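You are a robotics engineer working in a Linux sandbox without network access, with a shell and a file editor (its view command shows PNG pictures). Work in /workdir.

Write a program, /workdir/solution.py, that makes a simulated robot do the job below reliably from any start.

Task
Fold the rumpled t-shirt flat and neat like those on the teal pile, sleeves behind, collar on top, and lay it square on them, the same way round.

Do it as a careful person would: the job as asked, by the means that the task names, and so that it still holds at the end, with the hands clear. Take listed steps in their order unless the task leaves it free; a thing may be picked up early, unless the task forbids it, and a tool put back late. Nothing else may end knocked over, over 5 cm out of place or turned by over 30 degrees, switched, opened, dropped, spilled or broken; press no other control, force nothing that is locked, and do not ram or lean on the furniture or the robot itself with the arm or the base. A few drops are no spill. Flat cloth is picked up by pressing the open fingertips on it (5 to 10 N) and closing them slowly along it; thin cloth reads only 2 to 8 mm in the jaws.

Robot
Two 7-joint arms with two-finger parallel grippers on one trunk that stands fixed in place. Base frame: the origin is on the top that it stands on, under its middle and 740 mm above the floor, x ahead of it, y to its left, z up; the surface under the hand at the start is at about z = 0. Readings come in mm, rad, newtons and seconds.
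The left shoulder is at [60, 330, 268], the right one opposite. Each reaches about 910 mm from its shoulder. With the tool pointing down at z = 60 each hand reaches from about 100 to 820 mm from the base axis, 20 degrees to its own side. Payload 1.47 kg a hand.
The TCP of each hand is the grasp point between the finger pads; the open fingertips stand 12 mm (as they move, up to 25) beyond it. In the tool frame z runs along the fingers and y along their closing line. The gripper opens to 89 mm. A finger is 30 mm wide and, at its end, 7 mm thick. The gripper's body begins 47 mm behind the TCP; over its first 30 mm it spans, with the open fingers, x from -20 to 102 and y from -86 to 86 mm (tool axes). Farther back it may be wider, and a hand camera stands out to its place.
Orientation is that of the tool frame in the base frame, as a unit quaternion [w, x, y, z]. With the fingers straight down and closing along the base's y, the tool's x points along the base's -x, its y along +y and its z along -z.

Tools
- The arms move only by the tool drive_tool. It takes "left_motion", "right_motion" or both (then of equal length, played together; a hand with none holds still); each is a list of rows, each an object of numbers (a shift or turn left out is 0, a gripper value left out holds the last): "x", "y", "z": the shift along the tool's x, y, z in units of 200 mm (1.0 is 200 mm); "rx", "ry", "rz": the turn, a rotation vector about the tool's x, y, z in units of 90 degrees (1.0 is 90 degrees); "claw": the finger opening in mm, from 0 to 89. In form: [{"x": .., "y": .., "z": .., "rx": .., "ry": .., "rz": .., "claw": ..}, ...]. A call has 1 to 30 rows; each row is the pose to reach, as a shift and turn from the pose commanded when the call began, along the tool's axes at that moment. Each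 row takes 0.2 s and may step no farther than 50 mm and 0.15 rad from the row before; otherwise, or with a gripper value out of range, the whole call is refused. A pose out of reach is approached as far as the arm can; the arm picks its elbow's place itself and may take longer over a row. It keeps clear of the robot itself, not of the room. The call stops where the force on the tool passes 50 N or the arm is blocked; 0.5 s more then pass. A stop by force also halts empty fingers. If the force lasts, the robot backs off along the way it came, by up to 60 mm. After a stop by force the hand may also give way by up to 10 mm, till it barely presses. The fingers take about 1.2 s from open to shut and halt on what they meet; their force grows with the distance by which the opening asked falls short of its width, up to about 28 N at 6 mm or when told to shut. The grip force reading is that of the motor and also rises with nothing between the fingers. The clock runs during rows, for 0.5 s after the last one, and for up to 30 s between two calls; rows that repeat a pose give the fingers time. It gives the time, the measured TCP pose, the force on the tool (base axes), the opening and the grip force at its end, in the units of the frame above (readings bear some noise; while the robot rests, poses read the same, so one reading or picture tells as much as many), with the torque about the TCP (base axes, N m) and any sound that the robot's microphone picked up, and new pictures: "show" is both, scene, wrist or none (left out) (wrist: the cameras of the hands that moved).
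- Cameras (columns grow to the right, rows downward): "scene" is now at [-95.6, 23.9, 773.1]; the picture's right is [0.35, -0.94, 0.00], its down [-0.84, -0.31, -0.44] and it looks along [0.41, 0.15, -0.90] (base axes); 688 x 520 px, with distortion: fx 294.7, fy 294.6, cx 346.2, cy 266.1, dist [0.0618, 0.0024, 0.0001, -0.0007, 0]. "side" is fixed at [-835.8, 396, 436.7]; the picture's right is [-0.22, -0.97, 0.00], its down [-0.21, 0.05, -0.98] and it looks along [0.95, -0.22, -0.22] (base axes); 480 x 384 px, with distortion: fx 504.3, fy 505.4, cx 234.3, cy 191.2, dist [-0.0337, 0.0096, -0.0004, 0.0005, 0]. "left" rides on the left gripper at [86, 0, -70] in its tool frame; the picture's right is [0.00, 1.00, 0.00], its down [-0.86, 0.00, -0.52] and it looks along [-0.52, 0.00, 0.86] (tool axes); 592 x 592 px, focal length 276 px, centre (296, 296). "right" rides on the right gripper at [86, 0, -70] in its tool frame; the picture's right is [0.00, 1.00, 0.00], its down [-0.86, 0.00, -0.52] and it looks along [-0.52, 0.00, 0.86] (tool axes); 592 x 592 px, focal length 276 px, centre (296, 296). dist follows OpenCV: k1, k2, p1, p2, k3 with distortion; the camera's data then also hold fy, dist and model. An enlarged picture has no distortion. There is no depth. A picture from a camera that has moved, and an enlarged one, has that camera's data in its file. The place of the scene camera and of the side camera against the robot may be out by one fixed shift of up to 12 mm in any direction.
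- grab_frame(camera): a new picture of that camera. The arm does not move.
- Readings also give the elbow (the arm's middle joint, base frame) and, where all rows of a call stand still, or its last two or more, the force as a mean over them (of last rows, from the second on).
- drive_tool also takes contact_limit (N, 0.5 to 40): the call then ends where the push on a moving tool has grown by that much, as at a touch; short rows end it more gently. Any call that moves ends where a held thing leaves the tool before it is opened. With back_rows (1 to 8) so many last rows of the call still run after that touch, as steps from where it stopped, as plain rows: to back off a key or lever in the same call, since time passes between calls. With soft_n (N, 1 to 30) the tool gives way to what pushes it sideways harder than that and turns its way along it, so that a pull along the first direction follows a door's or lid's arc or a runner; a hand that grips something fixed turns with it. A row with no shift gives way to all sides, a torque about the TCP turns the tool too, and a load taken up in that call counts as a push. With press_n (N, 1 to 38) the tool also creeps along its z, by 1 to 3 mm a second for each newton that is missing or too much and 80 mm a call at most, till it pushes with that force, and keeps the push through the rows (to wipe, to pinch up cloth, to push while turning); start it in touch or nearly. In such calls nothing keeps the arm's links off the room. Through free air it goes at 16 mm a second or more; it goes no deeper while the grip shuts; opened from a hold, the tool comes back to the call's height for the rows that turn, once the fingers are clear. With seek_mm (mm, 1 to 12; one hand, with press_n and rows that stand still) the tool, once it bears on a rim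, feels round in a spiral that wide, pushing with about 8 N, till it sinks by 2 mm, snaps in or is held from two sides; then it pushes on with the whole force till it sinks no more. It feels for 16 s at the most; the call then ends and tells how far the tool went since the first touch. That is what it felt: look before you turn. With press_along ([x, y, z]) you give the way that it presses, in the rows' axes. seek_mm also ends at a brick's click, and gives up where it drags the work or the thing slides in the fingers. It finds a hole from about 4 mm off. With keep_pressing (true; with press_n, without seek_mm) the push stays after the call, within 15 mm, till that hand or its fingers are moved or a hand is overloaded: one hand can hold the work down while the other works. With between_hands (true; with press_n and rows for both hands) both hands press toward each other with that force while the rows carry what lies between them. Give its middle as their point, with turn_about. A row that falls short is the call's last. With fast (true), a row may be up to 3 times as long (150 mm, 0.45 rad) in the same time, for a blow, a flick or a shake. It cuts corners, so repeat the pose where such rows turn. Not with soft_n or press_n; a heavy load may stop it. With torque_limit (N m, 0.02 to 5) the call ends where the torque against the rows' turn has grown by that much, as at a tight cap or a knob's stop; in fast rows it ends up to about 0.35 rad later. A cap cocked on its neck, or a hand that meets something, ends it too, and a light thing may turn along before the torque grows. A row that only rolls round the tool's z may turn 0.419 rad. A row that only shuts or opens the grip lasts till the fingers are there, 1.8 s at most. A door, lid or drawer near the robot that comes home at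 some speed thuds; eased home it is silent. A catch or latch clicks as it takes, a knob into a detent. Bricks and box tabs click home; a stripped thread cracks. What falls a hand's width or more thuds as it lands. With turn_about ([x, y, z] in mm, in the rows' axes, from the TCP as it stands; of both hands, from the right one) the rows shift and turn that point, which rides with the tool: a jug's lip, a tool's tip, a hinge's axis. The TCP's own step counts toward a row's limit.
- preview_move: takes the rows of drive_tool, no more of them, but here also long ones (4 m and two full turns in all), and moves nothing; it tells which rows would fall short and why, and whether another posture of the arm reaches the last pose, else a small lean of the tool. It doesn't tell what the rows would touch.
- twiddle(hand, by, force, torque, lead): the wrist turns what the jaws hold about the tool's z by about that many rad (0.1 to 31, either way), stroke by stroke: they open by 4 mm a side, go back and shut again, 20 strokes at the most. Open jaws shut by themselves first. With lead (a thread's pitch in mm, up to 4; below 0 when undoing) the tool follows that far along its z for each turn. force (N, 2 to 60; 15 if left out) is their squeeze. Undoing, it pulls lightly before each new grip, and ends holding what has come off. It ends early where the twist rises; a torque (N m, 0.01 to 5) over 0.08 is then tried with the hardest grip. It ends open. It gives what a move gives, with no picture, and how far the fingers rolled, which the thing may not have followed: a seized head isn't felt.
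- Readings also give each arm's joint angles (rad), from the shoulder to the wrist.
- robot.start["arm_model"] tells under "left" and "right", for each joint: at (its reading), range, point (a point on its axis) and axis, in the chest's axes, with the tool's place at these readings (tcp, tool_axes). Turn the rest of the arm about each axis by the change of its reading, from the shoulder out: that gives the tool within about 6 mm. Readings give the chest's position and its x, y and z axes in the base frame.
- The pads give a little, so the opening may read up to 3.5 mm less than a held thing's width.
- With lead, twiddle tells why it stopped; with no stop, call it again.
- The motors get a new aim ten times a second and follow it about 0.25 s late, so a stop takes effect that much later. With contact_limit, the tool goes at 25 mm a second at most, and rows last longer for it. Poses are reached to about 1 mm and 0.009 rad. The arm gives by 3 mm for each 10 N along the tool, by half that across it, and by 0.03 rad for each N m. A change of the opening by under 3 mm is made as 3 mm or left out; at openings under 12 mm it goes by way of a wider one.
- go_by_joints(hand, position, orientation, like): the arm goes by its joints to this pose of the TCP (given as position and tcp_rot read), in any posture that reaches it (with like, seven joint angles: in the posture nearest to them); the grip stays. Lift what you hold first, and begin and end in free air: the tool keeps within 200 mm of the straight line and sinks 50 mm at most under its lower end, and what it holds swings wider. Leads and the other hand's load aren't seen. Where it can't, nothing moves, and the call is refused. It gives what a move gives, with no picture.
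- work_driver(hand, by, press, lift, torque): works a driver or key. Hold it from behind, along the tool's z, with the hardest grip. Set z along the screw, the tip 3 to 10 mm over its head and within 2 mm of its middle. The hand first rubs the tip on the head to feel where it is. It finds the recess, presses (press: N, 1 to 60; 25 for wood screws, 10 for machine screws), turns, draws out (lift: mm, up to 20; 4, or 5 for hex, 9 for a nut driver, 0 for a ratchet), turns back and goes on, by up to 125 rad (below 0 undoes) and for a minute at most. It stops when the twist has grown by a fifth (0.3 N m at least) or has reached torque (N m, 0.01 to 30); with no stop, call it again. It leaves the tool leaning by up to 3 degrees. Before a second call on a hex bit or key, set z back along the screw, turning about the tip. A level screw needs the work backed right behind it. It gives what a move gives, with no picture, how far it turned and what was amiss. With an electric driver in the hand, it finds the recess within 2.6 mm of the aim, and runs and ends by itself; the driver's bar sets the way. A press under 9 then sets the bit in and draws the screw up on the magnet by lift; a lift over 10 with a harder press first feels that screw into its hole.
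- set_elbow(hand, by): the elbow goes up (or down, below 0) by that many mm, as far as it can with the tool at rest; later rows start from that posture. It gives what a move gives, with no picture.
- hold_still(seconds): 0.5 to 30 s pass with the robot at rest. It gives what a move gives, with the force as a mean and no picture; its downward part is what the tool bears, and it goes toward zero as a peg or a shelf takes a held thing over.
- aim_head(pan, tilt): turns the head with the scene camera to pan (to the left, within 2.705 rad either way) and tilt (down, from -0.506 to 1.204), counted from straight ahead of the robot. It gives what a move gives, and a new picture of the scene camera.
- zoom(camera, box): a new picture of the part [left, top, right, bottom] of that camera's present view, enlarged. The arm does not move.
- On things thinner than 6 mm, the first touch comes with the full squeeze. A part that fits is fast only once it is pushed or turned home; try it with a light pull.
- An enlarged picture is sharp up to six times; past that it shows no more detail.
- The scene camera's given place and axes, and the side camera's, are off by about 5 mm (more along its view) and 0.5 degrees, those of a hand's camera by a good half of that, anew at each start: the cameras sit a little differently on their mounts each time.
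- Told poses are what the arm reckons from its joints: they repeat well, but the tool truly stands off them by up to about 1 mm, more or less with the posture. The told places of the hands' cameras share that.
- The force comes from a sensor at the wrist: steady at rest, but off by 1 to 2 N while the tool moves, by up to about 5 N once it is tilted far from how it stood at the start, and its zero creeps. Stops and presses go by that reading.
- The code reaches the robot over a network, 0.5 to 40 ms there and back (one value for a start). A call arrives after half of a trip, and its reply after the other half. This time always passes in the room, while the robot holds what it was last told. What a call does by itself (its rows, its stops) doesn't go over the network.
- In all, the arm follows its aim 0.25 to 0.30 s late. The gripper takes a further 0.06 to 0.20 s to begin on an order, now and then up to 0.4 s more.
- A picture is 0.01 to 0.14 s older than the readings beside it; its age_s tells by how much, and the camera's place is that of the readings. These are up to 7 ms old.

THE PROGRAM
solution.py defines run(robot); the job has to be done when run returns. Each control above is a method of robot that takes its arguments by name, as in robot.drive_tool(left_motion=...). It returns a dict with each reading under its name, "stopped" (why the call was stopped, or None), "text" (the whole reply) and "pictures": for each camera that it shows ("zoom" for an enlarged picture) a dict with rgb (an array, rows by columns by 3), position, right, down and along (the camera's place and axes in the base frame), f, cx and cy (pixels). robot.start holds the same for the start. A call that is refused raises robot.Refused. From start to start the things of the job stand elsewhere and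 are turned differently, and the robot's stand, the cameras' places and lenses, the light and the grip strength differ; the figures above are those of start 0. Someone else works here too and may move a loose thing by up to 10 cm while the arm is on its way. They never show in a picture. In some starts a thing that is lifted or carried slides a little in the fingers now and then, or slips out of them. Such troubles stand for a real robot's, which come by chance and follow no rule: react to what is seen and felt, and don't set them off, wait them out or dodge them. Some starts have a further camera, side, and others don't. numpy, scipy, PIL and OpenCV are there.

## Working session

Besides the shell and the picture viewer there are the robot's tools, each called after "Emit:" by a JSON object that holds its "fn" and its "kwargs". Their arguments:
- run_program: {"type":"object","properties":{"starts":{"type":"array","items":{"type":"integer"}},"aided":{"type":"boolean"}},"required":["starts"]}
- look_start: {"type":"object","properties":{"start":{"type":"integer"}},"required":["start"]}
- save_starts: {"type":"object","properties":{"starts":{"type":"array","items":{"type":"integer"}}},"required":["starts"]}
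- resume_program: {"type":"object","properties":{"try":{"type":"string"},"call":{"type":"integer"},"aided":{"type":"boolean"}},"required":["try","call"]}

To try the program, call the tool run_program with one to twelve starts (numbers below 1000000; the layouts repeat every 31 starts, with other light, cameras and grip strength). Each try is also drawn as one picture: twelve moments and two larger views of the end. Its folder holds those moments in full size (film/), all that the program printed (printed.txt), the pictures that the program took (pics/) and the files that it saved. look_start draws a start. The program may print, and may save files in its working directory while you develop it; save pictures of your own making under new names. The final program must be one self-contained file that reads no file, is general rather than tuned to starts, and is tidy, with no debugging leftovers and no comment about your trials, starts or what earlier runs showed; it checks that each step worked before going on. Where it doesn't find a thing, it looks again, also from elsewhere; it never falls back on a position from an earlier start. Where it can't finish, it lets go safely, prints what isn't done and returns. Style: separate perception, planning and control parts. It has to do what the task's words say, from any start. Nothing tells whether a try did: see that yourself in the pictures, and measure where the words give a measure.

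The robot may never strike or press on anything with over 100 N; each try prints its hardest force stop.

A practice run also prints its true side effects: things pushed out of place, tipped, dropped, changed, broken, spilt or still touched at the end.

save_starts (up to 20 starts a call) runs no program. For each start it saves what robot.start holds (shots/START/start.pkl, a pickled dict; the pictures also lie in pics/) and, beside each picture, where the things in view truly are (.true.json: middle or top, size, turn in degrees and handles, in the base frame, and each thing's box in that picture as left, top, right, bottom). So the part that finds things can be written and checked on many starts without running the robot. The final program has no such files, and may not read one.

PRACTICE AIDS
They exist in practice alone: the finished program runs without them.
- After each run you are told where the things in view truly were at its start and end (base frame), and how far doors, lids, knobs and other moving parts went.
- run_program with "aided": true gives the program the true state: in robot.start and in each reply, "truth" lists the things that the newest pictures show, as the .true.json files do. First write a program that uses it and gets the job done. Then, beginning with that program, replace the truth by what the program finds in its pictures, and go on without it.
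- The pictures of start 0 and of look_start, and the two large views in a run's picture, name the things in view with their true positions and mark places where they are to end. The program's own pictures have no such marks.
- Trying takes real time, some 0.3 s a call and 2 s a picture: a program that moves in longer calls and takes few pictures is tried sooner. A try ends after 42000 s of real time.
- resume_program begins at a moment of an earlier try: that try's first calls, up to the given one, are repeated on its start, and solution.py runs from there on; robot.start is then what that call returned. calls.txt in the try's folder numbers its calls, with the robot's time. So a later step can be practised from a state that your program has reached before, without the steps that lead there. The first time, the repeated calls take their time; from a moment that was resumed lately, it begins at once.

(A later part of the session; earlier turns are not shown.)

```bash
cd /workdir; cat src/a_head.py; cat src/b_sight.py | head -520
```

```text
"""Fold a rumpled t-shirt and lay it on the pile of folded ones.

The shirt is hung from its corners till its hem or shoulders show, and is laid out
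open by them, front up.  Lifted along a line across its chest, it is laid down halved.
Both hands then pinch it along one side and lay it on the pile in a zigzag, which tucks
both sides and sleeves underneath.  A look after every step decides the next one.

Lengths are in mm and angles in degrees (joint angles in rad), in the base frame.
"""
import contextlib
import itertools
from dataclasses import dataclass, replace

import cv2
import numpy as np
from scipy import ndimage
from scipy.spatial import cKDTree
from scipy.spatial.transform import Rotation

HANDS = ("left", "right")
OTHER = {"left": "right", "right": "left"}
SIDE = {"left": 1, "right": -1}


# ======================================================================= geometry

def vec(*values):
    return np.array(values, float)


def norm(v):
    return np.linalg.norm(v, axis=-1)


def unit(v):
    v = np.asarray(v, float)
    return v / np.maximum(norm(v), 1e-9)[..., None]


def toward(heading):
    return vec(np.cos(np.radians(heading)), np.sin(np.radians(heading)))


def heading_of(v):
    v = np.asarray(v)
    return np.degrees(np.arctan2(v[..., 1], v[..., 0]))


def wrap(angle):
    return (angle + 180) % 360 - 180


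def raised(points, z):
    """The same places on the table, at height z."""
    points = np.asarray(points, float)[..., :2]
    return np.concatenate([points, np.full(points.shape[:-1] + (1,), float(z))], -1)


def rectangle(ahead, aside, step=25):
    """Points that cover the ranges ahead x aside."""
    ticks = [np.linspace(a, b, int(abs(b - a) / step) + 2) for a, b in (ahead, aside)]
    return np.array(list(itertools.product(*ticks)))


@dataclass
class Frame:
    """A place and a heading on the table; local points are (ahead, to the left)."""
    origin: np.ndarray
    heading: float

    def axes(self):
        return np.array([toward(self.heading), toward(self.heading + 90)])

    def world(self, local):
        return self.origin + np.asarray(local, float) @ self.axes()

    def local(self, points):
        return (np.asarray(points)[..., :2] - self.origin) @ self.axes().T


# ===================================================================== the garment

# A folded shirt's own frame has its origin in the middle, and the collar ahead.
PACK_LENGTH, PACK_WIDTH = 226, 188
PILE_TOP = 42
PILE_OUTLINE = [(95, 0), (98, 28), (105, 48), (95, 59), (84, 87), (-97, 82), (-108, 68), (-110, 0)]
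PILE_PRINT = vec(-26, 0)

# Half of the open shirt's upper edge, from the middle of the collar.
NECK_OUTLINE = [(0, 0), (3, 30), (12, 52), (0, 64), (-27, 140)]
BODY_WIDTH, BODY_LENGTH, SLEEVE_SPAN = 320, 412, 526
SHOULDER_SPAN, HEM_SPAN, FOLD_SPAN = 250, 272, 245      # between the two hands' pinches
PRINT_RADIUS, PRINT_TO_FOLD = 28, 83
FOLD_DRIFT = 9          # a fold forms so much farther from the robot than it is pinched
HALF_OPEN = 69000       # least area of a shirt on which a hem or shoulders can be told


# ====================================================================== perception

CELL = 2                # size of a cell in the maps of the table
MAP_CORNER = vec(-100, -900)
GRID = MAP_CORNER + CELL * np.moveaxis(np.indices((400, 900)), 0, -1)
NUDGES = np.array(list(itertools.product((0, -1, 1), (0, -1, 1), (0, -0.6, 0.6))))


def pixels(picture, points):
    """Where points of the base frame show in a picture."""
    rays = points - picture["position"]
    depth = np.maximum(rays @ picture["along"], 1)
    return np.stack([picture["f"] * (rays @ picture[axis]) / depth + picture[centre] - 0.5
                     for axis, centre in (("right", "cx"), ("down", "cy"))], -1)


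def sample(layer, points):
    """The values of a map at places on the table."""
    cells = np.round((np.asarray(points) - MAP_CORNER) / CELL).astype(int)
    return layer[tuple(np.clip(cells[..., i], 0, layer.shape[i] - 1) for i in (0, 1))]


def hull_mask(points):
    """The cells within the convex hull of the points."""
    cells = np.round((points - MAP_CORNER) / CELL).astype(np.int32)[:, ::-1].copy()
    return cv2.fillConvexPoly(np.zeros(GRID.shape[:2], np.uint8), cv2.convexHull(cells), 1) > 0


def depth_inside(mask):
    """How far each cell lies inside the mask."""
    return CELL * cv2.distanceTransform(mask.astype(np.uint8), cv2.DIST_L2, 5)


def blobs(mask, least_area):
    """The connected parts of a mask, largest first."""
    count, labels, stats, _ = cv2.connectedComponentsWithStats(mask.astype(np.uint8))
    areas = stats[:, cv2.CC_STAT_AREA]
    return [labels == i for i in sorted(range(1, count), key=lambda i: -areas[i]) if areas[i] >= least_area]


def straight_line(points, least_length):
    """The line through most of the points as a frame, or None if they cover too little of it."""
    if len(points) < 20:
        return None
    pairs = itertools.combinations(points[np.linspace(0, len(points) - 1, 12).astype(int)], 2)
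    on = max((np.abs(Frame(a, heading_of(b - a)).local(points)[:, 1]) < 4 for a, b in pairs), key=np.sum)
    middle = points[on].mean(0)
    line = Frame(middle, heading_of(np.linalg.svd(points[on] - middle, full_matrices=False)[2][0]))
    covered = 10 * len(np.unique(line.local(points[on])[:, 0] // 10))
    return line if covered >= least_length else None


def sort_colours(rgb):
    """Masks of the cloth, the wooden top and the print on the cloth."""
    smooth = cv2.GaussianBlur(np.ascontiguousarray(rgb), (0, 0), 0.7).astype(np.float32)
    chroma = smooth / (smooth.sum(2, keepdims=True) + 12)
    r, g, b = chroma.transpose(2, 0, 1)
    teal = (np.minimum(g, 1.15 * b) - r > 0.11) & (g > 0.72 * b)
    teal = ndimage.binary_dilation(ndimage.binary_opening(teal), iterations=2, mask=g > r + 0.02)
    warm = (r - b > 0.13) & (r - g > 0.03)
    yellow = g - b > (np.median((g - b)[warm]) + 0.055 if warm.any() else 0.2)
    wood = warm & ~yellow
    nooks = cv2.morphologyEx(teal.astype(np.uint8), cv2.MORPH_CLOSE, np.ones((45, 45))) > 0
    cloth = teal | ndimage.binary_dilation(ndimage.binary_opening(nooks & yellow & ~teal, iterations=3))
    for hole in blobs(ndimage.binary_fill_holes(cloth) & ~cloth, 1):
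        if wood[hole].mean() < 0.5:
            cloth |= hole
    return cloth, wood & ~cloth, cloth & ~teal & (r > b + 0.1)


def colours_at(picture, points):
    """The masks of sort_colours at a grid of points in the base frame."""
    places = pixels(picture, points).astype(np.float32)
    return [cv2.remap(mask.astype(np.float32), places, None, cv2.INTER_LINEAR) > 0.5
            for mask in sort_colours(picture["rgb"])]


def pile_points(pile, margin):
    half = vec(PACK_LENGTH, PACK_WIDTH) / 2 + margin
    return pile.world(rectangle((-half[0], half[0]), (-half[1], half[1]), 10))


class View:
    """What pictures show on a level plane, as maps; a known pile is blanked out."""

    def __init__(self, pictures, height, pile=None):
        self.cloth, self.wood, self.ink = (np.zeros(GRID.shape[:2], bool) for _ in range(3))
        for picture in pictures:
            cloth, wood, ink = colours_at(picture, raised(GRID, height))
            if pile is not None:
                eye, foot = np.array(picture["position"]), pile_points(pile, 10)
                top = eye[:2] + (foot - eye[:2]) * (eye[2] - height) / (eye[2] - PILE_TOP)
                cloth &= ~hull_mask(np.r_[foot, top])
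            self.cloth |= cloth
            self.wood |= wood
            self.ink |= ink & cloth
        self.cloth &= ~self.wood

    def prints(self):
        """The cells of each print in view."""
        return [GRID[blob] for blob in blobs(self.ink, 800 / CELL ** 2)]

    def bare(self, points):
        """Whether the wood shows at places that ought to be covered."""
        return len(points) > 0 and sample(self.wood, points).mean() > 0.06


class Outline:
    """The edge of cloth regions, as far as it stands against the wood."""

    def __init__(self, regions, wood):
        points, normals, bearings = [], [], []
        for region in regions:
            contour = max(cv2.findContours(region.astype(np.uint8), cv2.RETR_EXTERNAL,
                                           cv2.CHAIN_APPROX_NONE)[0], key=len)
            edge = ndimage.gaussian_filter1d(MAP_CORNER + CELL * contour[:, 0, ::-1], 1, 0, mode="wrap")
            near, far = (unit(np.roll(edge, k, 0) - np.roll(edge, -k, 0)) @ [[0, 1], [-1, 0]] for k in (3, 22))
            outward = 1 if sample(region, edge + 5 * near).mean() < 0.5 else -1
            points.append(edge + outward * near * CELL / 2)
            normals.append(outward * near)
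            bearings.append(heading_of(outward * far))
        self.points, self.normals, self.bearings = map(np.concatenate, (points, normals, bearings))
        self.seen = sample(depth_inside(~wood), self.points) < 14

    def seeds(self):
        """Frames all along the edge, heading outward."""
        return np.c_[self.points, self.bearings][::2]

    def fit(self, half_shape, seeds):
        """The frame in which a symmetric shape lies best on the edge, and its misfit."""
        corners = np.array(half_shape, float)
        sides = [(np.linspace(a, b, int(norm(b - a) / 7) + 2)[1:], unit(b - a) @ [[0, -1], [1, 0]])
                 for a, b in zip(corners, corners[1:])]
        shape = np.concatenate([np.c_[run, np.tile(normal, (len(run), 1))] for run, normal in sides])
        shape = np.r_[shape, shape * (1, -1, 1, -1)]
        spots, normals = shape[:, 0] + 1j * shape[:, 1], shape[:, 2] + 1j * shape[:, 3]
        tree = cKDTree(np.c_[self.points, 10 * self.normals])

        def misfit(poses):
            turn = np.exp(1j * np.radians(poses[..., 2:]))
            at, facing = poses[..., :1] + 1j * poses[..., 1:2] + turn * spots, 10 * turn * normals
            apart = tree.query(np.stack([at.real, at.imag, facing.real, facing.imag], -1),
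                               distance_upper_bound=20)[0]
            return np.minimum(apart, 20).mean(-1)

        poses = seeds[np.argsort(misfit(seeds))[:10]]
        for step in (6, 6, 4, 4, 2, 2, 1, 1, 0.5):
            tries = poses[:, None] + step * NUDGES
            poses = tries[np.arange(len(poses)), misfit(tries).argmin(1)]
        best = poses[misfit(poses).argmin()]
        return Frame(best[:2], wrap(best[2])), misfit(best)

    def nearest(self, place):
        return self.points[norm(self.points - place).argmin()]

    def facing(self, heading):
        """The points at which the edge faces this way."""
        return self.points[self.normals @ toward(heading) > 0.85]


def find_table(view):
    """The cells of the wooden top."""
    wood = ndimage.binary_opening(view.wood, iterations=4)
    parts = blobs(wood | ndimage.binary_dilation(view.cloth, iterations=4), 1)
    return hull_mask(GRID[parts[0] & wood]) if parts and (parts[0] & wood).any() else None


def find_pile(pictures, height=PILE_TOP - 5):
    """The frame of the pile's top shirt, told by its print and its outline, or None."""
    view = View(pictures, height)
    regions, found = blobs(view.cloth, 8000 / CELL ** 2), []
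    for middle in [cells.mean(0) for cells in view.prints() if regions]:
        seeds = np.array([(*(middle - PILE_PRINT[0] * toward(h)), h) for h in range(0, 360, 6)])
        frame, misfit = Outline(regions, view.wood).fit(PILE_OUTLINE, seeds)
        if misfit < 11 and norm(frame.local(middle) - PILE_PRINT) < 20:
            found.append((misfit, frame))
    return min(found, key=lambda f: f[0])[1] if found else None


class Shirt:
    """The loose shirt as it lies on the table."""

    def __init__(self, view, region, table):
        self.view, self.region, self.table, self.cells = view, region, table, GRID[region]
        self.outline = Outline([region], view.wood)
        self.middle = (self.cells.min(0) + self.cells.max(0)) / 2
        self.core = GRID[depth_inside(region) > 20]
        self.area = len(self.cells) * CELL ** 2

    @classmethod
    def find(cls, pictures, table, pile):
        view = View(pictures, 4, pile)
        regions = [r for r in blobs(view.cloth, 9000 / CELL ** 2) if table[r].mean() > 0.3]
        return cls(view, regions[0], table) if regions else None

    def inward(self, point, depth):
        """A place so far inside the edge point, and the heading in which that sticks out."""
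        out = unit(point - self.cells[norm(self.cells - point) < 45].mean(0))
        return point - depth * out, heading_of(out)

    def hidden(self):
        """The points of the outline that lie on the table and were not seen against it."""
        return self.outline.points[~self.outline.seen & (sample(depth_inside(self.table), self.outline.points) > 15)]

    def covers(self, frame, ahead, aside):
        return sample(self.region, frame.world(rectangle(ahead, aside, 10))).mean() > 0.96

    def bulk(self, points):
        """The area of cloth around each point; it is small where a part sticks out."""
        return cKDTree(self.cells[::4]).query_ball_point(points, 45, return_length=True) * 4 * CELL ** 2

    def corners(self):
        """Where along the outline parts stick out, the most pointed first."""
        edge, found = self.outline.points, []
        bulk = self.bulk(edge)
        for i in np.argsort(bulk):
            if bulk[i] < 2500 and all(norm(edge[i] - edge[k]) > 60 for k in found):
                found.append(i)
        return found

    def tips(self, held, way):
        """Places to hang the shirt from, the pointed and outlying ones first.

        What hung lowest is a free corner, so places far from the line last held count most.
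        Of two alike, the one is chosen that turns the shirt round when it is drawn this way.
        """
        edge, tips = self.outline.points[self.outline.seen], []
        hung = 0 if held is None else norm(edge[:, None] - held).min(1) - 0.15 * way * edge[:, 1]
        for point in edge[np.argsort(self.bulk(edge) / 20 - norm(edge - self.cells.mean(0)) - 1.5 * hung)]:
            if all(norm(point - other) > 70 for other in tips):
                tips.append(point)
        return tips[:6]

    def ends(self):
        """The two places on the edge that lie farthest apart."""
        edge = self.outline.points[::2]
        apart = norm(edge[:, None] - edge)
        return edge[list(np.unravel_index(apart.argmax(), apart.shape))]

    def shoulders(self):
        """Where to pinch the shoulders, if the collar's shape shows in the outline."""
        neck, misfit = self.outline.fit(NECK_OUTLINE, self.outline.seeds())
        if misfit > 4.2 or not self.covers(neck, (-90, -45), (-90, 90)):
            return None
        ahead = np.interp(SHOULDER_SPAN / 2, *np.array(NECK_OUTLINE).T[::-1])
        edges = [self.outline.nearest(neck.world((ahead, side * SHOULDER_SPAN / 2))) for side in (1, -1)]
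        return np.array(edges) - 14 * toward(neck.heading)

    def hem(self):
        """Where to pinch the hem: a straight edge that leaves a long one at a square corner."""
        edge, ends, found = self.outline.points, self.ends(), []
        for a, b in itertools.permutations(self.corners(), 2):
            length = norm(edge[a] - edge[b])
            if not 205 < length < BODY_WIDTH + 10:
                continue
            way = 1 if (b - a) % len(edge) < len(edge) / 2 else -1
            run = edge[(a + way * np.arange(way * (b - a) % len(edge))) % len(edge)]
            back = edge[(a - way * np.arange(5, 90)) % len(edge)]
            line = straight_line(run[norm(run - edge[a]) < 0.66 * length], 0.45 * length)
            side = straight_line(back, 120)
            if line is None or side is None:
                continue
            aslant = abs(wrap(2 * (line.heading - side.heading) - 180)) / 2
            dents = line.local(run[8:])[:, 1] * np.sign(line.local(side.origin)[1])
            was_held = norm(ends - edge[b]).min() < 30
            if aslant < 28 and -56 < dents.min() and dents.max() < (55 if was_held and aslant < 10 else 16):
                doubt = aslant + 2 * dents.max() - dents.min() / 3 + 15 * (not was_held)
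                square = edge[a] + 20 * unit(line.origin - edge[a]) + 11 * unit(side.origin - edge[a])
                found.append((doubt, [square, self.inward(edge[b], 24)[0]]))
        return np.array(min(found, key=lambda f: f[0])[1]) if found else None

    def body(self, heading):
        """The frame on the middle line of a shirt that lies open along this heading.

        It heads to the end at which sleeves stand out; if none do, the heading is kept.
        """
        guess, sides = Frame(self.cells.mean(0), heading), []
        for side in (1, -1):
            points = self.outline.facing(heading + 90 * side)
            sides.append(straight_line(points[np.abs(guess.local(points)[:, 1] - side * 155) < 40], 70))
        if not all(sides):
            return None
        turns = [wrap(2 * (line.heading - heading)) / 2 for line in sides]
        body = Frame((sides[0].origin + sides[1].origin) / 2, heading + np.mean(turns))
        width = body.local(sides[0].origin)[1] - body.local(sides[1].origin)[1]
        if abs(turns[0] - turns[1]) > 20 or not -45 < width - BODY_WIDTH < 20:
            return None
        cells = body.local(self.cells)
        sleeves = cells[np.abs(cells[:, 1]) > BODY_WIDTH / 2 + 10, 0] - np.median(cells[:, 0])
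        reverse = len(sleeves) > 600 / CELL ** 2 and np.median(sleeves) < -40
        return Frame(body.origin, body.heading + 180 * reverse)

    def print_in(self, frame):
        """The print's middle in a frame that heads to the collar, told by its lower rim."""
        for cells in map(frame.local, self.view.prints()):
            rim = np.percentile(cells[:, 0], 1)
            return vec(rim + PRINT_RADIUS, np.median(cells[cells[:, 0] < rim + PRINT_RADIUS, 1]))
        return None

    def fold_line(self, body):
        """The frame on the line about which to halve the open shirt, if its front is up."""
        middle = self.print_in(body)
        if middle is None or abs(middle[1]) > 30:
            return None
        below = PRINT_TO_FOLD + FOLD_DRIFT * toward(body.heading)[0]
        fold = Frame(body.world((middle[0] - below, middle[1] / 2)), body.heading)
        chest = fold.world(rectangle((50, 145), (-90, 90), 10))
        return fold if self.covers(fold, (-30, 50), (-130, 130)) and not self.view.bare(chest) else None

    def end_places(self, body, end, span):
        """Where to pinch the open shirt at its collar end (1) or its hem (-1)."""
        cells, places = body.local(GRID[self.region & self.table]), []
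        for aside in (span / 2, -span / 2):
            strip = cells[np.abs(cells[:, 1] - aside) < 4, 0]
            if not len(strip):
                return None
            places.append((end * ((end * strip).max() - 15), aside))
        return body.world(places)

    def pack(self, heading):
        """The frame of the shirt if it lies neatly halved, front up, with its collar about this way."""
        fold = straight_line(self.outline.facing(heading + 180), 170)
        if fold is None:
            return None
        frame = Frame(fold.origin, heading + wrap(2 * (fold.heading - 90 - heading)) / 2)
        middle, cells = self.print_in(frame), frame.local(self.cells)
        if middle is None:
            return None
        length = cells[np.abs(cells[:, 1] - middle[1]) < 70, 0].max()
        pack = Frame(frame.world((length / 2, middle[1])), frame.heading)
        neat = abs(length - PACK_LENGTH) < 22 and abs(middle[0] - length / 2 - PILE_PRINT[0]) < 22
        return pack if neat and not self.view.bare(pack.world(rectangle((-90, 60), (-135, 135), 10))) else None


def hanging(picture, left, right):
    """How far the shirt hangs down between two points, and whether it shows its whole back."""
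    across, down = np.meshgrid(np.linspace(0.1, 0.9, 50), np.arange(30, BODY_LENGTH + 15, 4))
    cloth, _, ink = colours_at(picture, left + across[..., None] * (right - left) - down[..., None] * vec(0, 0, 1))
    length = max(down[cloth.mean(1) > 0.2, 0], default=BODY_LENGTH)
    return max(length, 300), bool(cloth[down < 325].mean() > 0.97 and ink.sum() < 20)


class Stack:
    """The pile with the folded shirt on it."""

    def __init__(self, picture, near):
        self.view = View([picture], PILE_TOP + 15)
        self.regions = [GRID[region] for region in blobs(self.view.cloth, 15000 / CELL ** 2)]
        self.cells = min(self.regions, key=lambda cells: norm(cells.mean(0) - near), default=None)

    def faults(self, pile):
        """What is wrong with the shirt, in words."""
        if len(self.regions) != 1:
            return ["it is not on the pile"]
        faults, cells, size = [], pile.local(self.cells), vec(PACK_LENGTH, PACK_WIDTH)
        if (np.abs(cells).max(0) > size / 2 + 18).any() or (np.ptp(cells, axis=0) > size + 27).any():
            faults.append("it sticks out over the pile")
        if not any((np.abs(pile.local(ink.mean(0)) - PILE_PRINT) < (26, 20)).all() for ink in self.view.prints()):
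            faults.append("its front is not on top in the middle")
        return faults
```

```bash
cd /workdir; cat src/c_arms.py
```

```text
# ================================================================ planning: the arms

FINGERTIP = 25          # from the TCP to the tips of the shut fingers
ROOM_X = (-170, 625)    # the arms keep between these, clear of the walls
SAFE_GAP = 20           # least clearance of a planned move
MOST_SAG = 60           # of an elbow, before it is raised again
TRIES_PER_ROUTE = 8
ROLLS = np.arange(-60, 61, 15)
PITCHES = vec(-42, -24, -12, 0, 12, 24, 42)
LEANS = np.array(list(itertools.product(ROLLS, PITCHES)), float)

# The mast of the head and its foot, as balls.
MAST = np.array([(-150 * f, 0, 780 * f) for f in np.linspace(0, 0.9, 14)]
                + [(x, 0, 70) for x in (30, 55, 80)])
MAST_RADIUS = 18

# The balls that stand for an arm, from its column to its fingertips.
HAND_BALLS = np.array([(0, 0, -247, 40), (0, 0, -200, 40), (0, 0, -155, 40), (0, 0, -110, 42),
                       (0, 25, -75, 28), (0, -25, -75, 28), (86, 0, -85, 24), (55, 0, -110, 18),
                       (-45, 0, -120, 22), (0, 30, -28, 20), (0, -30, -28, 20), (0, 0, 5, 16)], float)
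RADII = np.r_[[78] * 4, [72] * 2, [52] * 4, [48] * 2, [45] * 5, [40] * 2, HAND_BALLS[:, 3]]
TRUNK, LIMB, HAND = slice(0, 8), slice(6, None), slice(17, None)


def tool_axes(heading, roll, pitch, flip):
    """Tool orientations whose fingers close across the heading.

    Roll swings the fingertips to the left of the heading, pitch swings them against
    it; the camera lies along the heading, or opposite if flipped.
    """
    angles = np.stack(np.broadcast_arrays(heading, roll, pitch), -1)
    down = np.diag([-1.0, 1, -1] if flip else [1.0, -1, -1])
    return Rotation.from_euler("ZXY", angles, degrees=True).as_matrix() @ down


class Arm:
    """Kinematics and shape of one arm; every method takes a batch of postures."""

    def __init__(self, start, hand):
        model, chest = start["arm_model"][hand], np.array(start["chest position"], float)
        self.zero, self.limits = np.array(model["at"]), np.array(model["range"])
        self.points, self.axes = np.array(model["point"]) + chest, unit(model["axis"])
        self.tcp = np.array(model["tcp"]) + chest
        self.tool = Rotation.from_matrix(np.array(model["tool_axes"]).T).as_matrix()
        self.skews = [np.cross(np.eye(3), axis) for axis in self.axes]
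        self.shoulder = self.points[0]
        self.to_elbow = np.sign(self.axes[4] @ (self.points[3] - self.points[4]))
        self.roll_sense = -np.sign(self.axes[6] @ self.tool[:, 2])

    def forward(self, q):
        """TCP, tool axes, and the point and axis of each joint."""
        turn, shift = np.broadcast_to(np.eye(3), (len(q), 3, 3)), np.zeros((len(q), 3))
        points, axes = [], []
        for i, skew in enumerate(self.skews):
            points.append(turn @ self.points[i] + shift)
            axes.append(turn @ self.axes[i])
            angle = (q[:, i] - self.zero[i])[:, None, None]
            turn = turn @ (np.eye(3) + np.sin(angle) * skew + (1 - np.cos(angle)) * (skew @ skew))
            shift = points[-1] - turn @ self.points[i]
        return turn @ self.tcp + shift, turn @ self.tool, np.stack(points, 1), np.stack(axes, 1)

    def solve(self, tcp, tool, q, steps, elbow_up):
        """Joint angles that reach the poses from q, and by how far they miss.

        Without elbow_up the joints take the least motion, as the robot's own do.
        """
        spare = np.broadcast_to(0.03 * elbow_up * np.eye(7)[2][:, None], (len(q), 7, 1))
        for _ in range(steps):
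            at, axes, points, joints = self.forward(q)
            twist = 0.5 * np.cross(axes, tool, axis=1).sum(2)
            error = np.concatenate([(tcp - at) / 300, twist, -0.03 * q[:, 2:3]], 1)
            jacobian = np.concatenate([np.cross(joints, at[:, None] - points) / 300, joints, spare], 2)
            step = np.linalg.solve(jacobian @ jacobian.transpose(0, 2, 1) + 1e-4 * np.eye(7),
                                   jacobian @ error[..., None])[..., 0]
            step *= np.minimum(1, 0.4 / (np.abs(step).max(1, keepdims=True) + 1e-9))
            q = np.clip(q + step, self.limits[:, 0] + 0.05, self.limits[:, 1] - 0.05)
        at, axes = self.forward(q)[:2]
        return q, norm(tcp - at) + 200 * np.linalg.norm(tool - axes, axis=(1, 2))

    def reach(self, tcp, tool, wrist=None):
        """Elbow-up postures; wrist is the camera's heading counted from the arm's own."""
        bearing = heading_of(tcp - 200 * tool[:, :, 2] - self.shoulder)
        if wrist is None:
            wrist = wrap(heading_of(tool[:, :, 0]) - bearing)
        q = np.tile(vec(0, -0.2, 0, 1.9, 0, 1.4, 0), (len(tcp), 1))
        q[:, 0] = np.radians(bearing) * np.sign(self.axes[0, 2])
        q[:, 6] = np.radians(wrist) * self.roll_sense
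        return self.solve(tcp, tool, q, 14, True)

    def elbow_sag(self, q):
        """How far the elbow stands aside from its highest place."""
        points = self.forward(q[None])[2][0] - self.shoulder
        return abs(points[3] @ unit(np.cross(points[4], (0, 0, 1))))

    def straightened(self, a, b, splits=3):
        """Postures from a to b between which the tool keeps near the straight line."""
        tcp, tool = self.forward(np.array([a, (a + b) / 2, b]))[:2]
        between = (tcp[0] + tcp[2]) / 2
        if norm(tcp[1] - between) < 45 or not splits:
            return [a, b]
        q, miss = self.solve(between[None], tool[1:2], (a + b)[None] / 2, 10, True)
        if miss[0] > 3:
            return [a, b]
        return self.straightened(a, q[0], splits - 1) + self.straightened(q[0], b, splits - 1)[1:]

    def balls(self, q):
        tcp, tool, points, axes = self.forward(q)
        shoulder, wrist, elbow = points[:, 0], points[:, 4], (points[:, 2] + points[:, 3]) / 2
        centres = ([shoulder * (1, 1, f) for f in (0.15, 0.4, 0.65, 0.9)]
                   + [shoulder + axes[:, 1] * d for d in (-35, 35)]
                   + [shoulder + (points[:, 2] - shoulder) * f for f in (0.25, 0.5, 0.75, 1)]
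                   + [elbow + axes[:, 3] * d for d in (-55, 55)]
                   + [wrist + axes[:, 4] * self.to_elbow * d for d in (300, 240, 180, 120, 60)]
                   + [wrist + axes[:, 5] * d for d in (-30, 30)]
                   + [tcp + tool @ ball[:3] for ball in HAND_BALLS])
        return np.stack(centres, 1)


def own_gap(balls):
    """Clearance of an arm from the mast, its own trunk, the walls and the table."""
    mast = norm(balls[:, LIMB, None] - MAST) - RADII[LIMB, None] - MAST_RADIUS
    trunk = norm(balls[:, HAND, None] - balls[:, None, TRUNK]) - RADII[HAND, None] - RADII[TRUNK]
    walls = np.minimum(balls[..., 0] - ROOM_X[0], ROOM_X[1] - balls[..., 0]) - RADII
    table = (balls[..., 2] - RADII)[:, 6:-3] + 10
    return np.min([mast.min((1, 2)), trunk.min((1, 2)), walls.min(1), table.min(1)], 0)


def touches(balls, pile):
    """Whether a hand would touch the pile."""
    hand = balls[:, HAND]
    outside = np.concatenate([np.abs(pile.local(hand)) - vec(PACK_LENGTH, PACK_WIDTH) / 2 - 4,
                              hand[..., 2:] - PILE_TOP], -1)
    return (norm(np.maximum(outside, 0)) < RADII[HAND] + 3).any(1)


def mutual_gaps(left, right):
    """Clearance between each posture of one arm and each of the other."""
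    a, b = (balls.reshape(-1, 3).astype(np.float32) for balls in (left, right))
    squares = (a * a).sum(1)[:, None] + (b * b).sum(1) - 2 * a @ b.T
    apart = np.sqrt(np.maximum(squares, 0)) - np.tile(RADII, len(right)).astype(np.float32)
    apart = apart.reshape(len(left), len(RADII), -1) - RADII[:, None].astype(np.float32)
    return apart.min(1).reshape(len(left), len(right), -1).min(2)


@dataclass
class Stop:
    """A place for the fingertips: of one hand, or of both with the left one gap ahead.

    The fingers close across the heading.  Roll and pitch are (least, best, most).
    """
    centre: np.ndarray
    heading: float
    gap: float = 0
    roll: tuple = (-60, 0, 60)
    pitch: tuple = (-45, 0, 45)

    def tip(self, hand):
        return self.centre + np.r_[toward(self.heading), 0] * SIDE[hand] * self.gap / 2


@dataclass
class Plan:
    """For each stop of a route the hands' (TCP, tool axes) on the way there.

    With them go the joint angles at both ends, and the side of each hand's camera.
    """
    legs: list
    first: dict
    last: dict
    flips: dict


def fill_in(route, hands):
    """The route with stops added between distant ones, and where its own stops lie."""
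    filled, marks = [route[0]], [0]
    for before, stop in zip(route, route[1:]):
        longest = max(norm(stop.tip(h) - before.tip(h)) for h in hands)
        parts = int(max(longest / 130, abs(stop.heading - before.heading) / 30)) + 1
        for f in np.arange(1, parts + 1) / parts:
            filled.append(Stop(*(np.add(a, np.subtract(b, a) * f)
                                 for a, b in zip(vars(before).values(), vars(stop).values()))))
        marks.append(len(filled) - 1)
    return filled, marks


def rows_between(start, goal, stride=47):
    """Poses in steps small enough for one row each, alike in number for both hands."""
    turns = {h: Rotation.from_matrix(start[h][1].T @ goal[h][1]).as_rotvec() for h in goal}
    count = max(int(max(norm(goal[h][0] - start[h][0]) / stride, norm(turns[h]) / 0.14)) + 1 for h in goal)
    return [{h: (start[h][0] + (goal[h][0] - start[h][0]) * f,
                 start[h][1] @ Rotation.from_rotvec(turns[h] * f).as_matrix()) for h in goal}
            for f in np.arange(1, count + 1) / count]


def crowding(gap):
    """The cost of coming this near to something."""
    return np.where(gap < SAFE_GAP, 1e4, (np.maximum(60 - gap, 0) / 10) ** 2)


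def cheapest_leans(costs):
    """The cheapest sequence of leans that changes gradually: (cost, choices or None)."""
    grid = (len(ROLLS), len(PITCHES)) * costs[0].ndim
    totals = [costs[0].reshape(grid)]
    for cost in costs[1:]:
        best = totals[-1]
        for axis in range(len(grid)):
            shape = [5 if a == axis else 1 for a in range(len(grid))]
            best = ndimage.grey_erosion(best, structure=-vec(4, 1, 0, 1, 4).reshape(shape),
                                        mode="constant", cval=1e5)
        totals.append(cost.reshape(grid) + best)
    if totals[-1].min() >= 1e4:
        return np.inf, None
    cells, chosen, change = np.moveaxis(np.indices(grid), 0, -1), [], 0
    for total in totals[::-1]:
        index = np.argmin(total + change)
        steps = np.abs(cells - np.unravel_index(index, grid))
        change = np.where(steps.max(-1) > 2, 1e5, (steps ** 2).sum(-1))
        chosen.append(np.unravel_index(index, costs[0].shape))
    return totals[-1].min(), chosen[::-1]


class Postures:
    """Chooses how the tools lean along a route, so that the arms reach and stay clear."""

    def __init__(self, start):
        self.arms = {h: Arm(start, h) for h in HANDS}
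        self.rest, self.aside = (
            {h: self.arms[h].reach(vec(x, y * SIDE[h], 410)[None], tool_axes(0, 0, 0, 0)[None])[0][0]
             for h in HANDS} for x, y in ((380, 400), (310, 580)))

    def discomfort(self, hand, q, balls):
        """The cost of postures of one arm: for being cramped, and for coming near to things."""
        off_axis = norm((balls[:, HAND][:, :2].mean(1) - self.arms[hand].shoulder)[:, :2]) - 70
        awkward = np.maximum(np.c_[0.45 - q[:, 5], 0.5 - q[:, 3], q[:, 3] - 2.85], 0) @ (15, 20, 20)
        return crowding(np.minimum(own_gap(balls), off_axis)) + awkward

    def options(self, hand, route, flip, pile):
        """For each stop and each lean: its cost, pose, joint angles and balls."""
        arm = self.arms[hand]
        tips, headings = np.array([s.tip(hand) for s in route]), np.array([s.heading for s in route])
        ranges = np.array([(s.roll, s.pitch) for s in route], float)[:, None]
        allowed = ((LEANS > ranges[..., 0] - 5) & (LEANS < ranges[..., 2] + 5)).all(2)
        stop, lean = np.nonzero(allowed)
        tool = tool_axes(headings[stop], *LEANS[lean].T, flip)
        tcp = tips[stop] - FINGERTIP * tool[:, :, 2]
        wrist = headings + 180 * flip - heading_of(tips - arm.shoulder)
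        q, miss = arm.reach(tcp, tool, (wrist + wrap(wrist[0]) - wrist[0])[stop])
        balls = arm.balls(q)
        leaning = ((LEANS[lean] - ranges[stop, 0, :, 1]) / (30, 15)) ** 2
        cost = self.discomfort(hand, q, balls) + leaning.sum(1)
        good = (miss < 1) & (cost < 1e4) & (~touches(balls, pile) if pile else True)
        return [tuple(a[good & (stop == k)] for a in (lean, cost, tcp, tool, q, balls))
                for k in range(len(route))]

    @staticmethod
    def lean_costs(options, idle):
        """For each stop the cost of every choice of leans for the moving hands, or None."""
        tables = []
        for at_stop in zip(*options.values()):
            leans, costs, _, _, _, balls = zip(*at_stop)
            table = np.full((len(LEANS),) * len(leans), 1e5)
            if len(leans) == 2:
                table[np.ix_(*leans)] = costs[0][:, None] + costs[1] + crowding(mutual_gaps(*balls))
            else:
                table[leans[0]] = costs[0] + crowding(mutual_gaps(balls[0], idle)[:, 0])
            if table.min() >= 1e4:
                return None
            tables.append(table)
        return tables

    def least_gap(self, traces):
        """The least clearance while the arms pass through these postures together."""
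        left, right = (self.arms[h].balls(np.array(traces[h])) for h in HANDS)
        apart = norm(left[:, :, None] - right[:, None]) - RADII[:, None] - RADII
        return min(apart.min(), own_gap(left).min(), own_gap(right).min())

    def gap_to_keep(self, joints, gap):
        """The clearance to ask of a move from these joint angles, which may be short of it already."""
        return min(gap, self.least_gap({h: [joints[h]] for h in HANDS}) - 5)

    def step(self, row, joints):
        """The joint angles after a row, moved as the robot would; None if it is missed."""
        moved = {h: self.arms[h].solve(tcp[None], tool[None], joints[h][None], 3, False)
                 for h, (tcp, tool) in row.items()}
        if all(miss[0] < 3 for _, miss in moved.values()):
            return {**joints, **{h: q[0] for h, (q, _) in moved.items()}}
        return None

    def sagged(self, hand, q, share=1):
        """Whether an elbow has to be raised, which is sooner where the arm is near to something."""
        sag = self.arms[hand].elbow_sag(q) / (share * MOST_SAG)
        return sag > 1 or (sag > 0.6 and own_gap(self.arms[hand].balls(q[None]))[0] < 2 * SAFE_GAP)

    def rows_till_sag(self, rows, joints):
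        """How many of the rows can be driven before an elbow has to be raised."""
        for k, row in enumerate(rows):
            joints = self.step(row, joints)
            if joints and any(self.sagged(h, joints[h]) for h in row):
                return k + 1
            if joints is None:
                break
        return len(rows)

    def track(self, poses, joints):
        """How many of the poses are reached clear of everything, and the joint angles there."""
        now = {h: [a[0] for a in self.arms[h].forward(joints[h][None])[:2]] for h in poses[0]}
        need = self.gap_to_keep(joints, SAFE_GAP - 5)
        for k, goal in enumerate(poses):
            trace = [joints]
            for row in rows_between(now, goal):
                trace.append(self.step(row, trace[-1]))
                if trace[-1] is None:
                    return k, joints
                for h, (tcp, tool) in row.items():
                    if self.sagged(h, trace[-1][h]):
                        q = self.arms[h].solve(tcp[None], tool[None], trace[-1][h][None], 8, True)[0]
                        trace.append({**trace[-1], h: q[0]})
            if self.least_gap({h: [t[h] for t in trace] for h in HANDS}) < need:
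                return k, joints
            now, joints = goal, trace[-1]
        return len(poses), joints

    def plan(self, route, hands, joints, pile, flips=None):
        """A checked plan for a route that keeps off the pile if one is given, or None.

        With flips the hands go on from the given joint angles with their grip as it is.
        Without, they may start in any posture, and joints only tells of an idle arm.
        """
        route, marks = fill_in(route, hands)
        idle = self.arms[OTHER[hands[0]]].balls(joints[OTHER[hands[0]]][None])
        options = {(h, flip): self.options(h, route, flip, pile)
                   for h in hands for flip in ([flips[h]] if flips else (0, 1))}
        options = {key: value for key, value in options.items() if all(len(o[0]) for o in value)}
        found = []
        for keys in itertools.product(*([key for key in options if key[0] == h] for h in hands)):
            costs = self.lean_costs({key[0]: options[key] for key in keys}, idle)
            if costs:
                found.append((*cheapest_leans(costs), keys, costs))
        for _ in range(TRIES_PER_ROUTE):
            found = sorted((f for f in found if f[1]), key=lambda f: f[0])
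            if not found:
                break
            _, cells, keys, costs = found[0]
            picks = [{key[0]: [a[options[key][k][0] == lean][0] for a in options[key][k][2:5]]
                      for key, lean in zip(keys, cell)} for k, cell in enumerate(cells)]
            poses = [{h: tuple(pick[h][:2]) for h in hands} for pick in picks]
            first = joints if flips else {**joints, **{h: picks[0][h][2] for h in hands}}
            reached, last = self.track(poses, first)
            if reached == len(poses):
                return Plan([poses[a + 1:b + 1] for a, b in zip([-1] + marks, marks)], first, last, dict(keys))
            for k in range(max(reached - 1, 0), reached + 1):
                for axis, lean in enumerate(cells[k]):
                    np.moveaxis(costs[k], axis, 0)[lean] += 15
            found[0] = (*cheapest_leans(costs), keys, costs)
        return None

    def swing(self, hand, start, goal, other, need):
        """The postures by which an empty hand swings clear to the goal, or None."""
        arm = self.arms[hand]
        for way in (arm.straightened(start, goal), np.linspace(start, goal, 4)):
            trace = np.concatenate([np.linspace(a, b, 8) for a, b in zip(way, way[1:])])
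            heights = arm.forward(trace)[0][:, 2]
            if (heights.min() >= min(130, heights[0] - 5, heights[-1] - 5)
                    and self.least_gap({hand: trace, OTHER[hand]: [other]}) >= need):
                return [(hand, q) for q in way[1:] if np.abs(goal - start).max() > 0.02]
        return None

    def swings(self, start, goal, gap=SAFE_GAP - 5):
        """Swings (hand, joint angles) that take both empty hands to the goal, or None."""
        postures = [(start[h], self.rest[h], self.aside[h], goal[h]) for h in HANDS]
        need = self.gap_to_keep(start, gap)
        queue, seen = [((0, 0), [])], {(0, 0)}
        for state, done in queue:
            for target, i in itertools.product((3, 1, 2), (0, 1)):
                after = state[:i] + (target,) + state[i + 1:]
                if after not in seen:
                    way = self.swing(HANDS[i], postures[i][state[i]], postures[i][target],
                                     postures[1 - i][state[1 - i]], need)
                    if way is not None:
                        if after == (3, 3):
                            return done + way
                        seen.add(after)
                        queue.append((after, done + way))
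        return None
```

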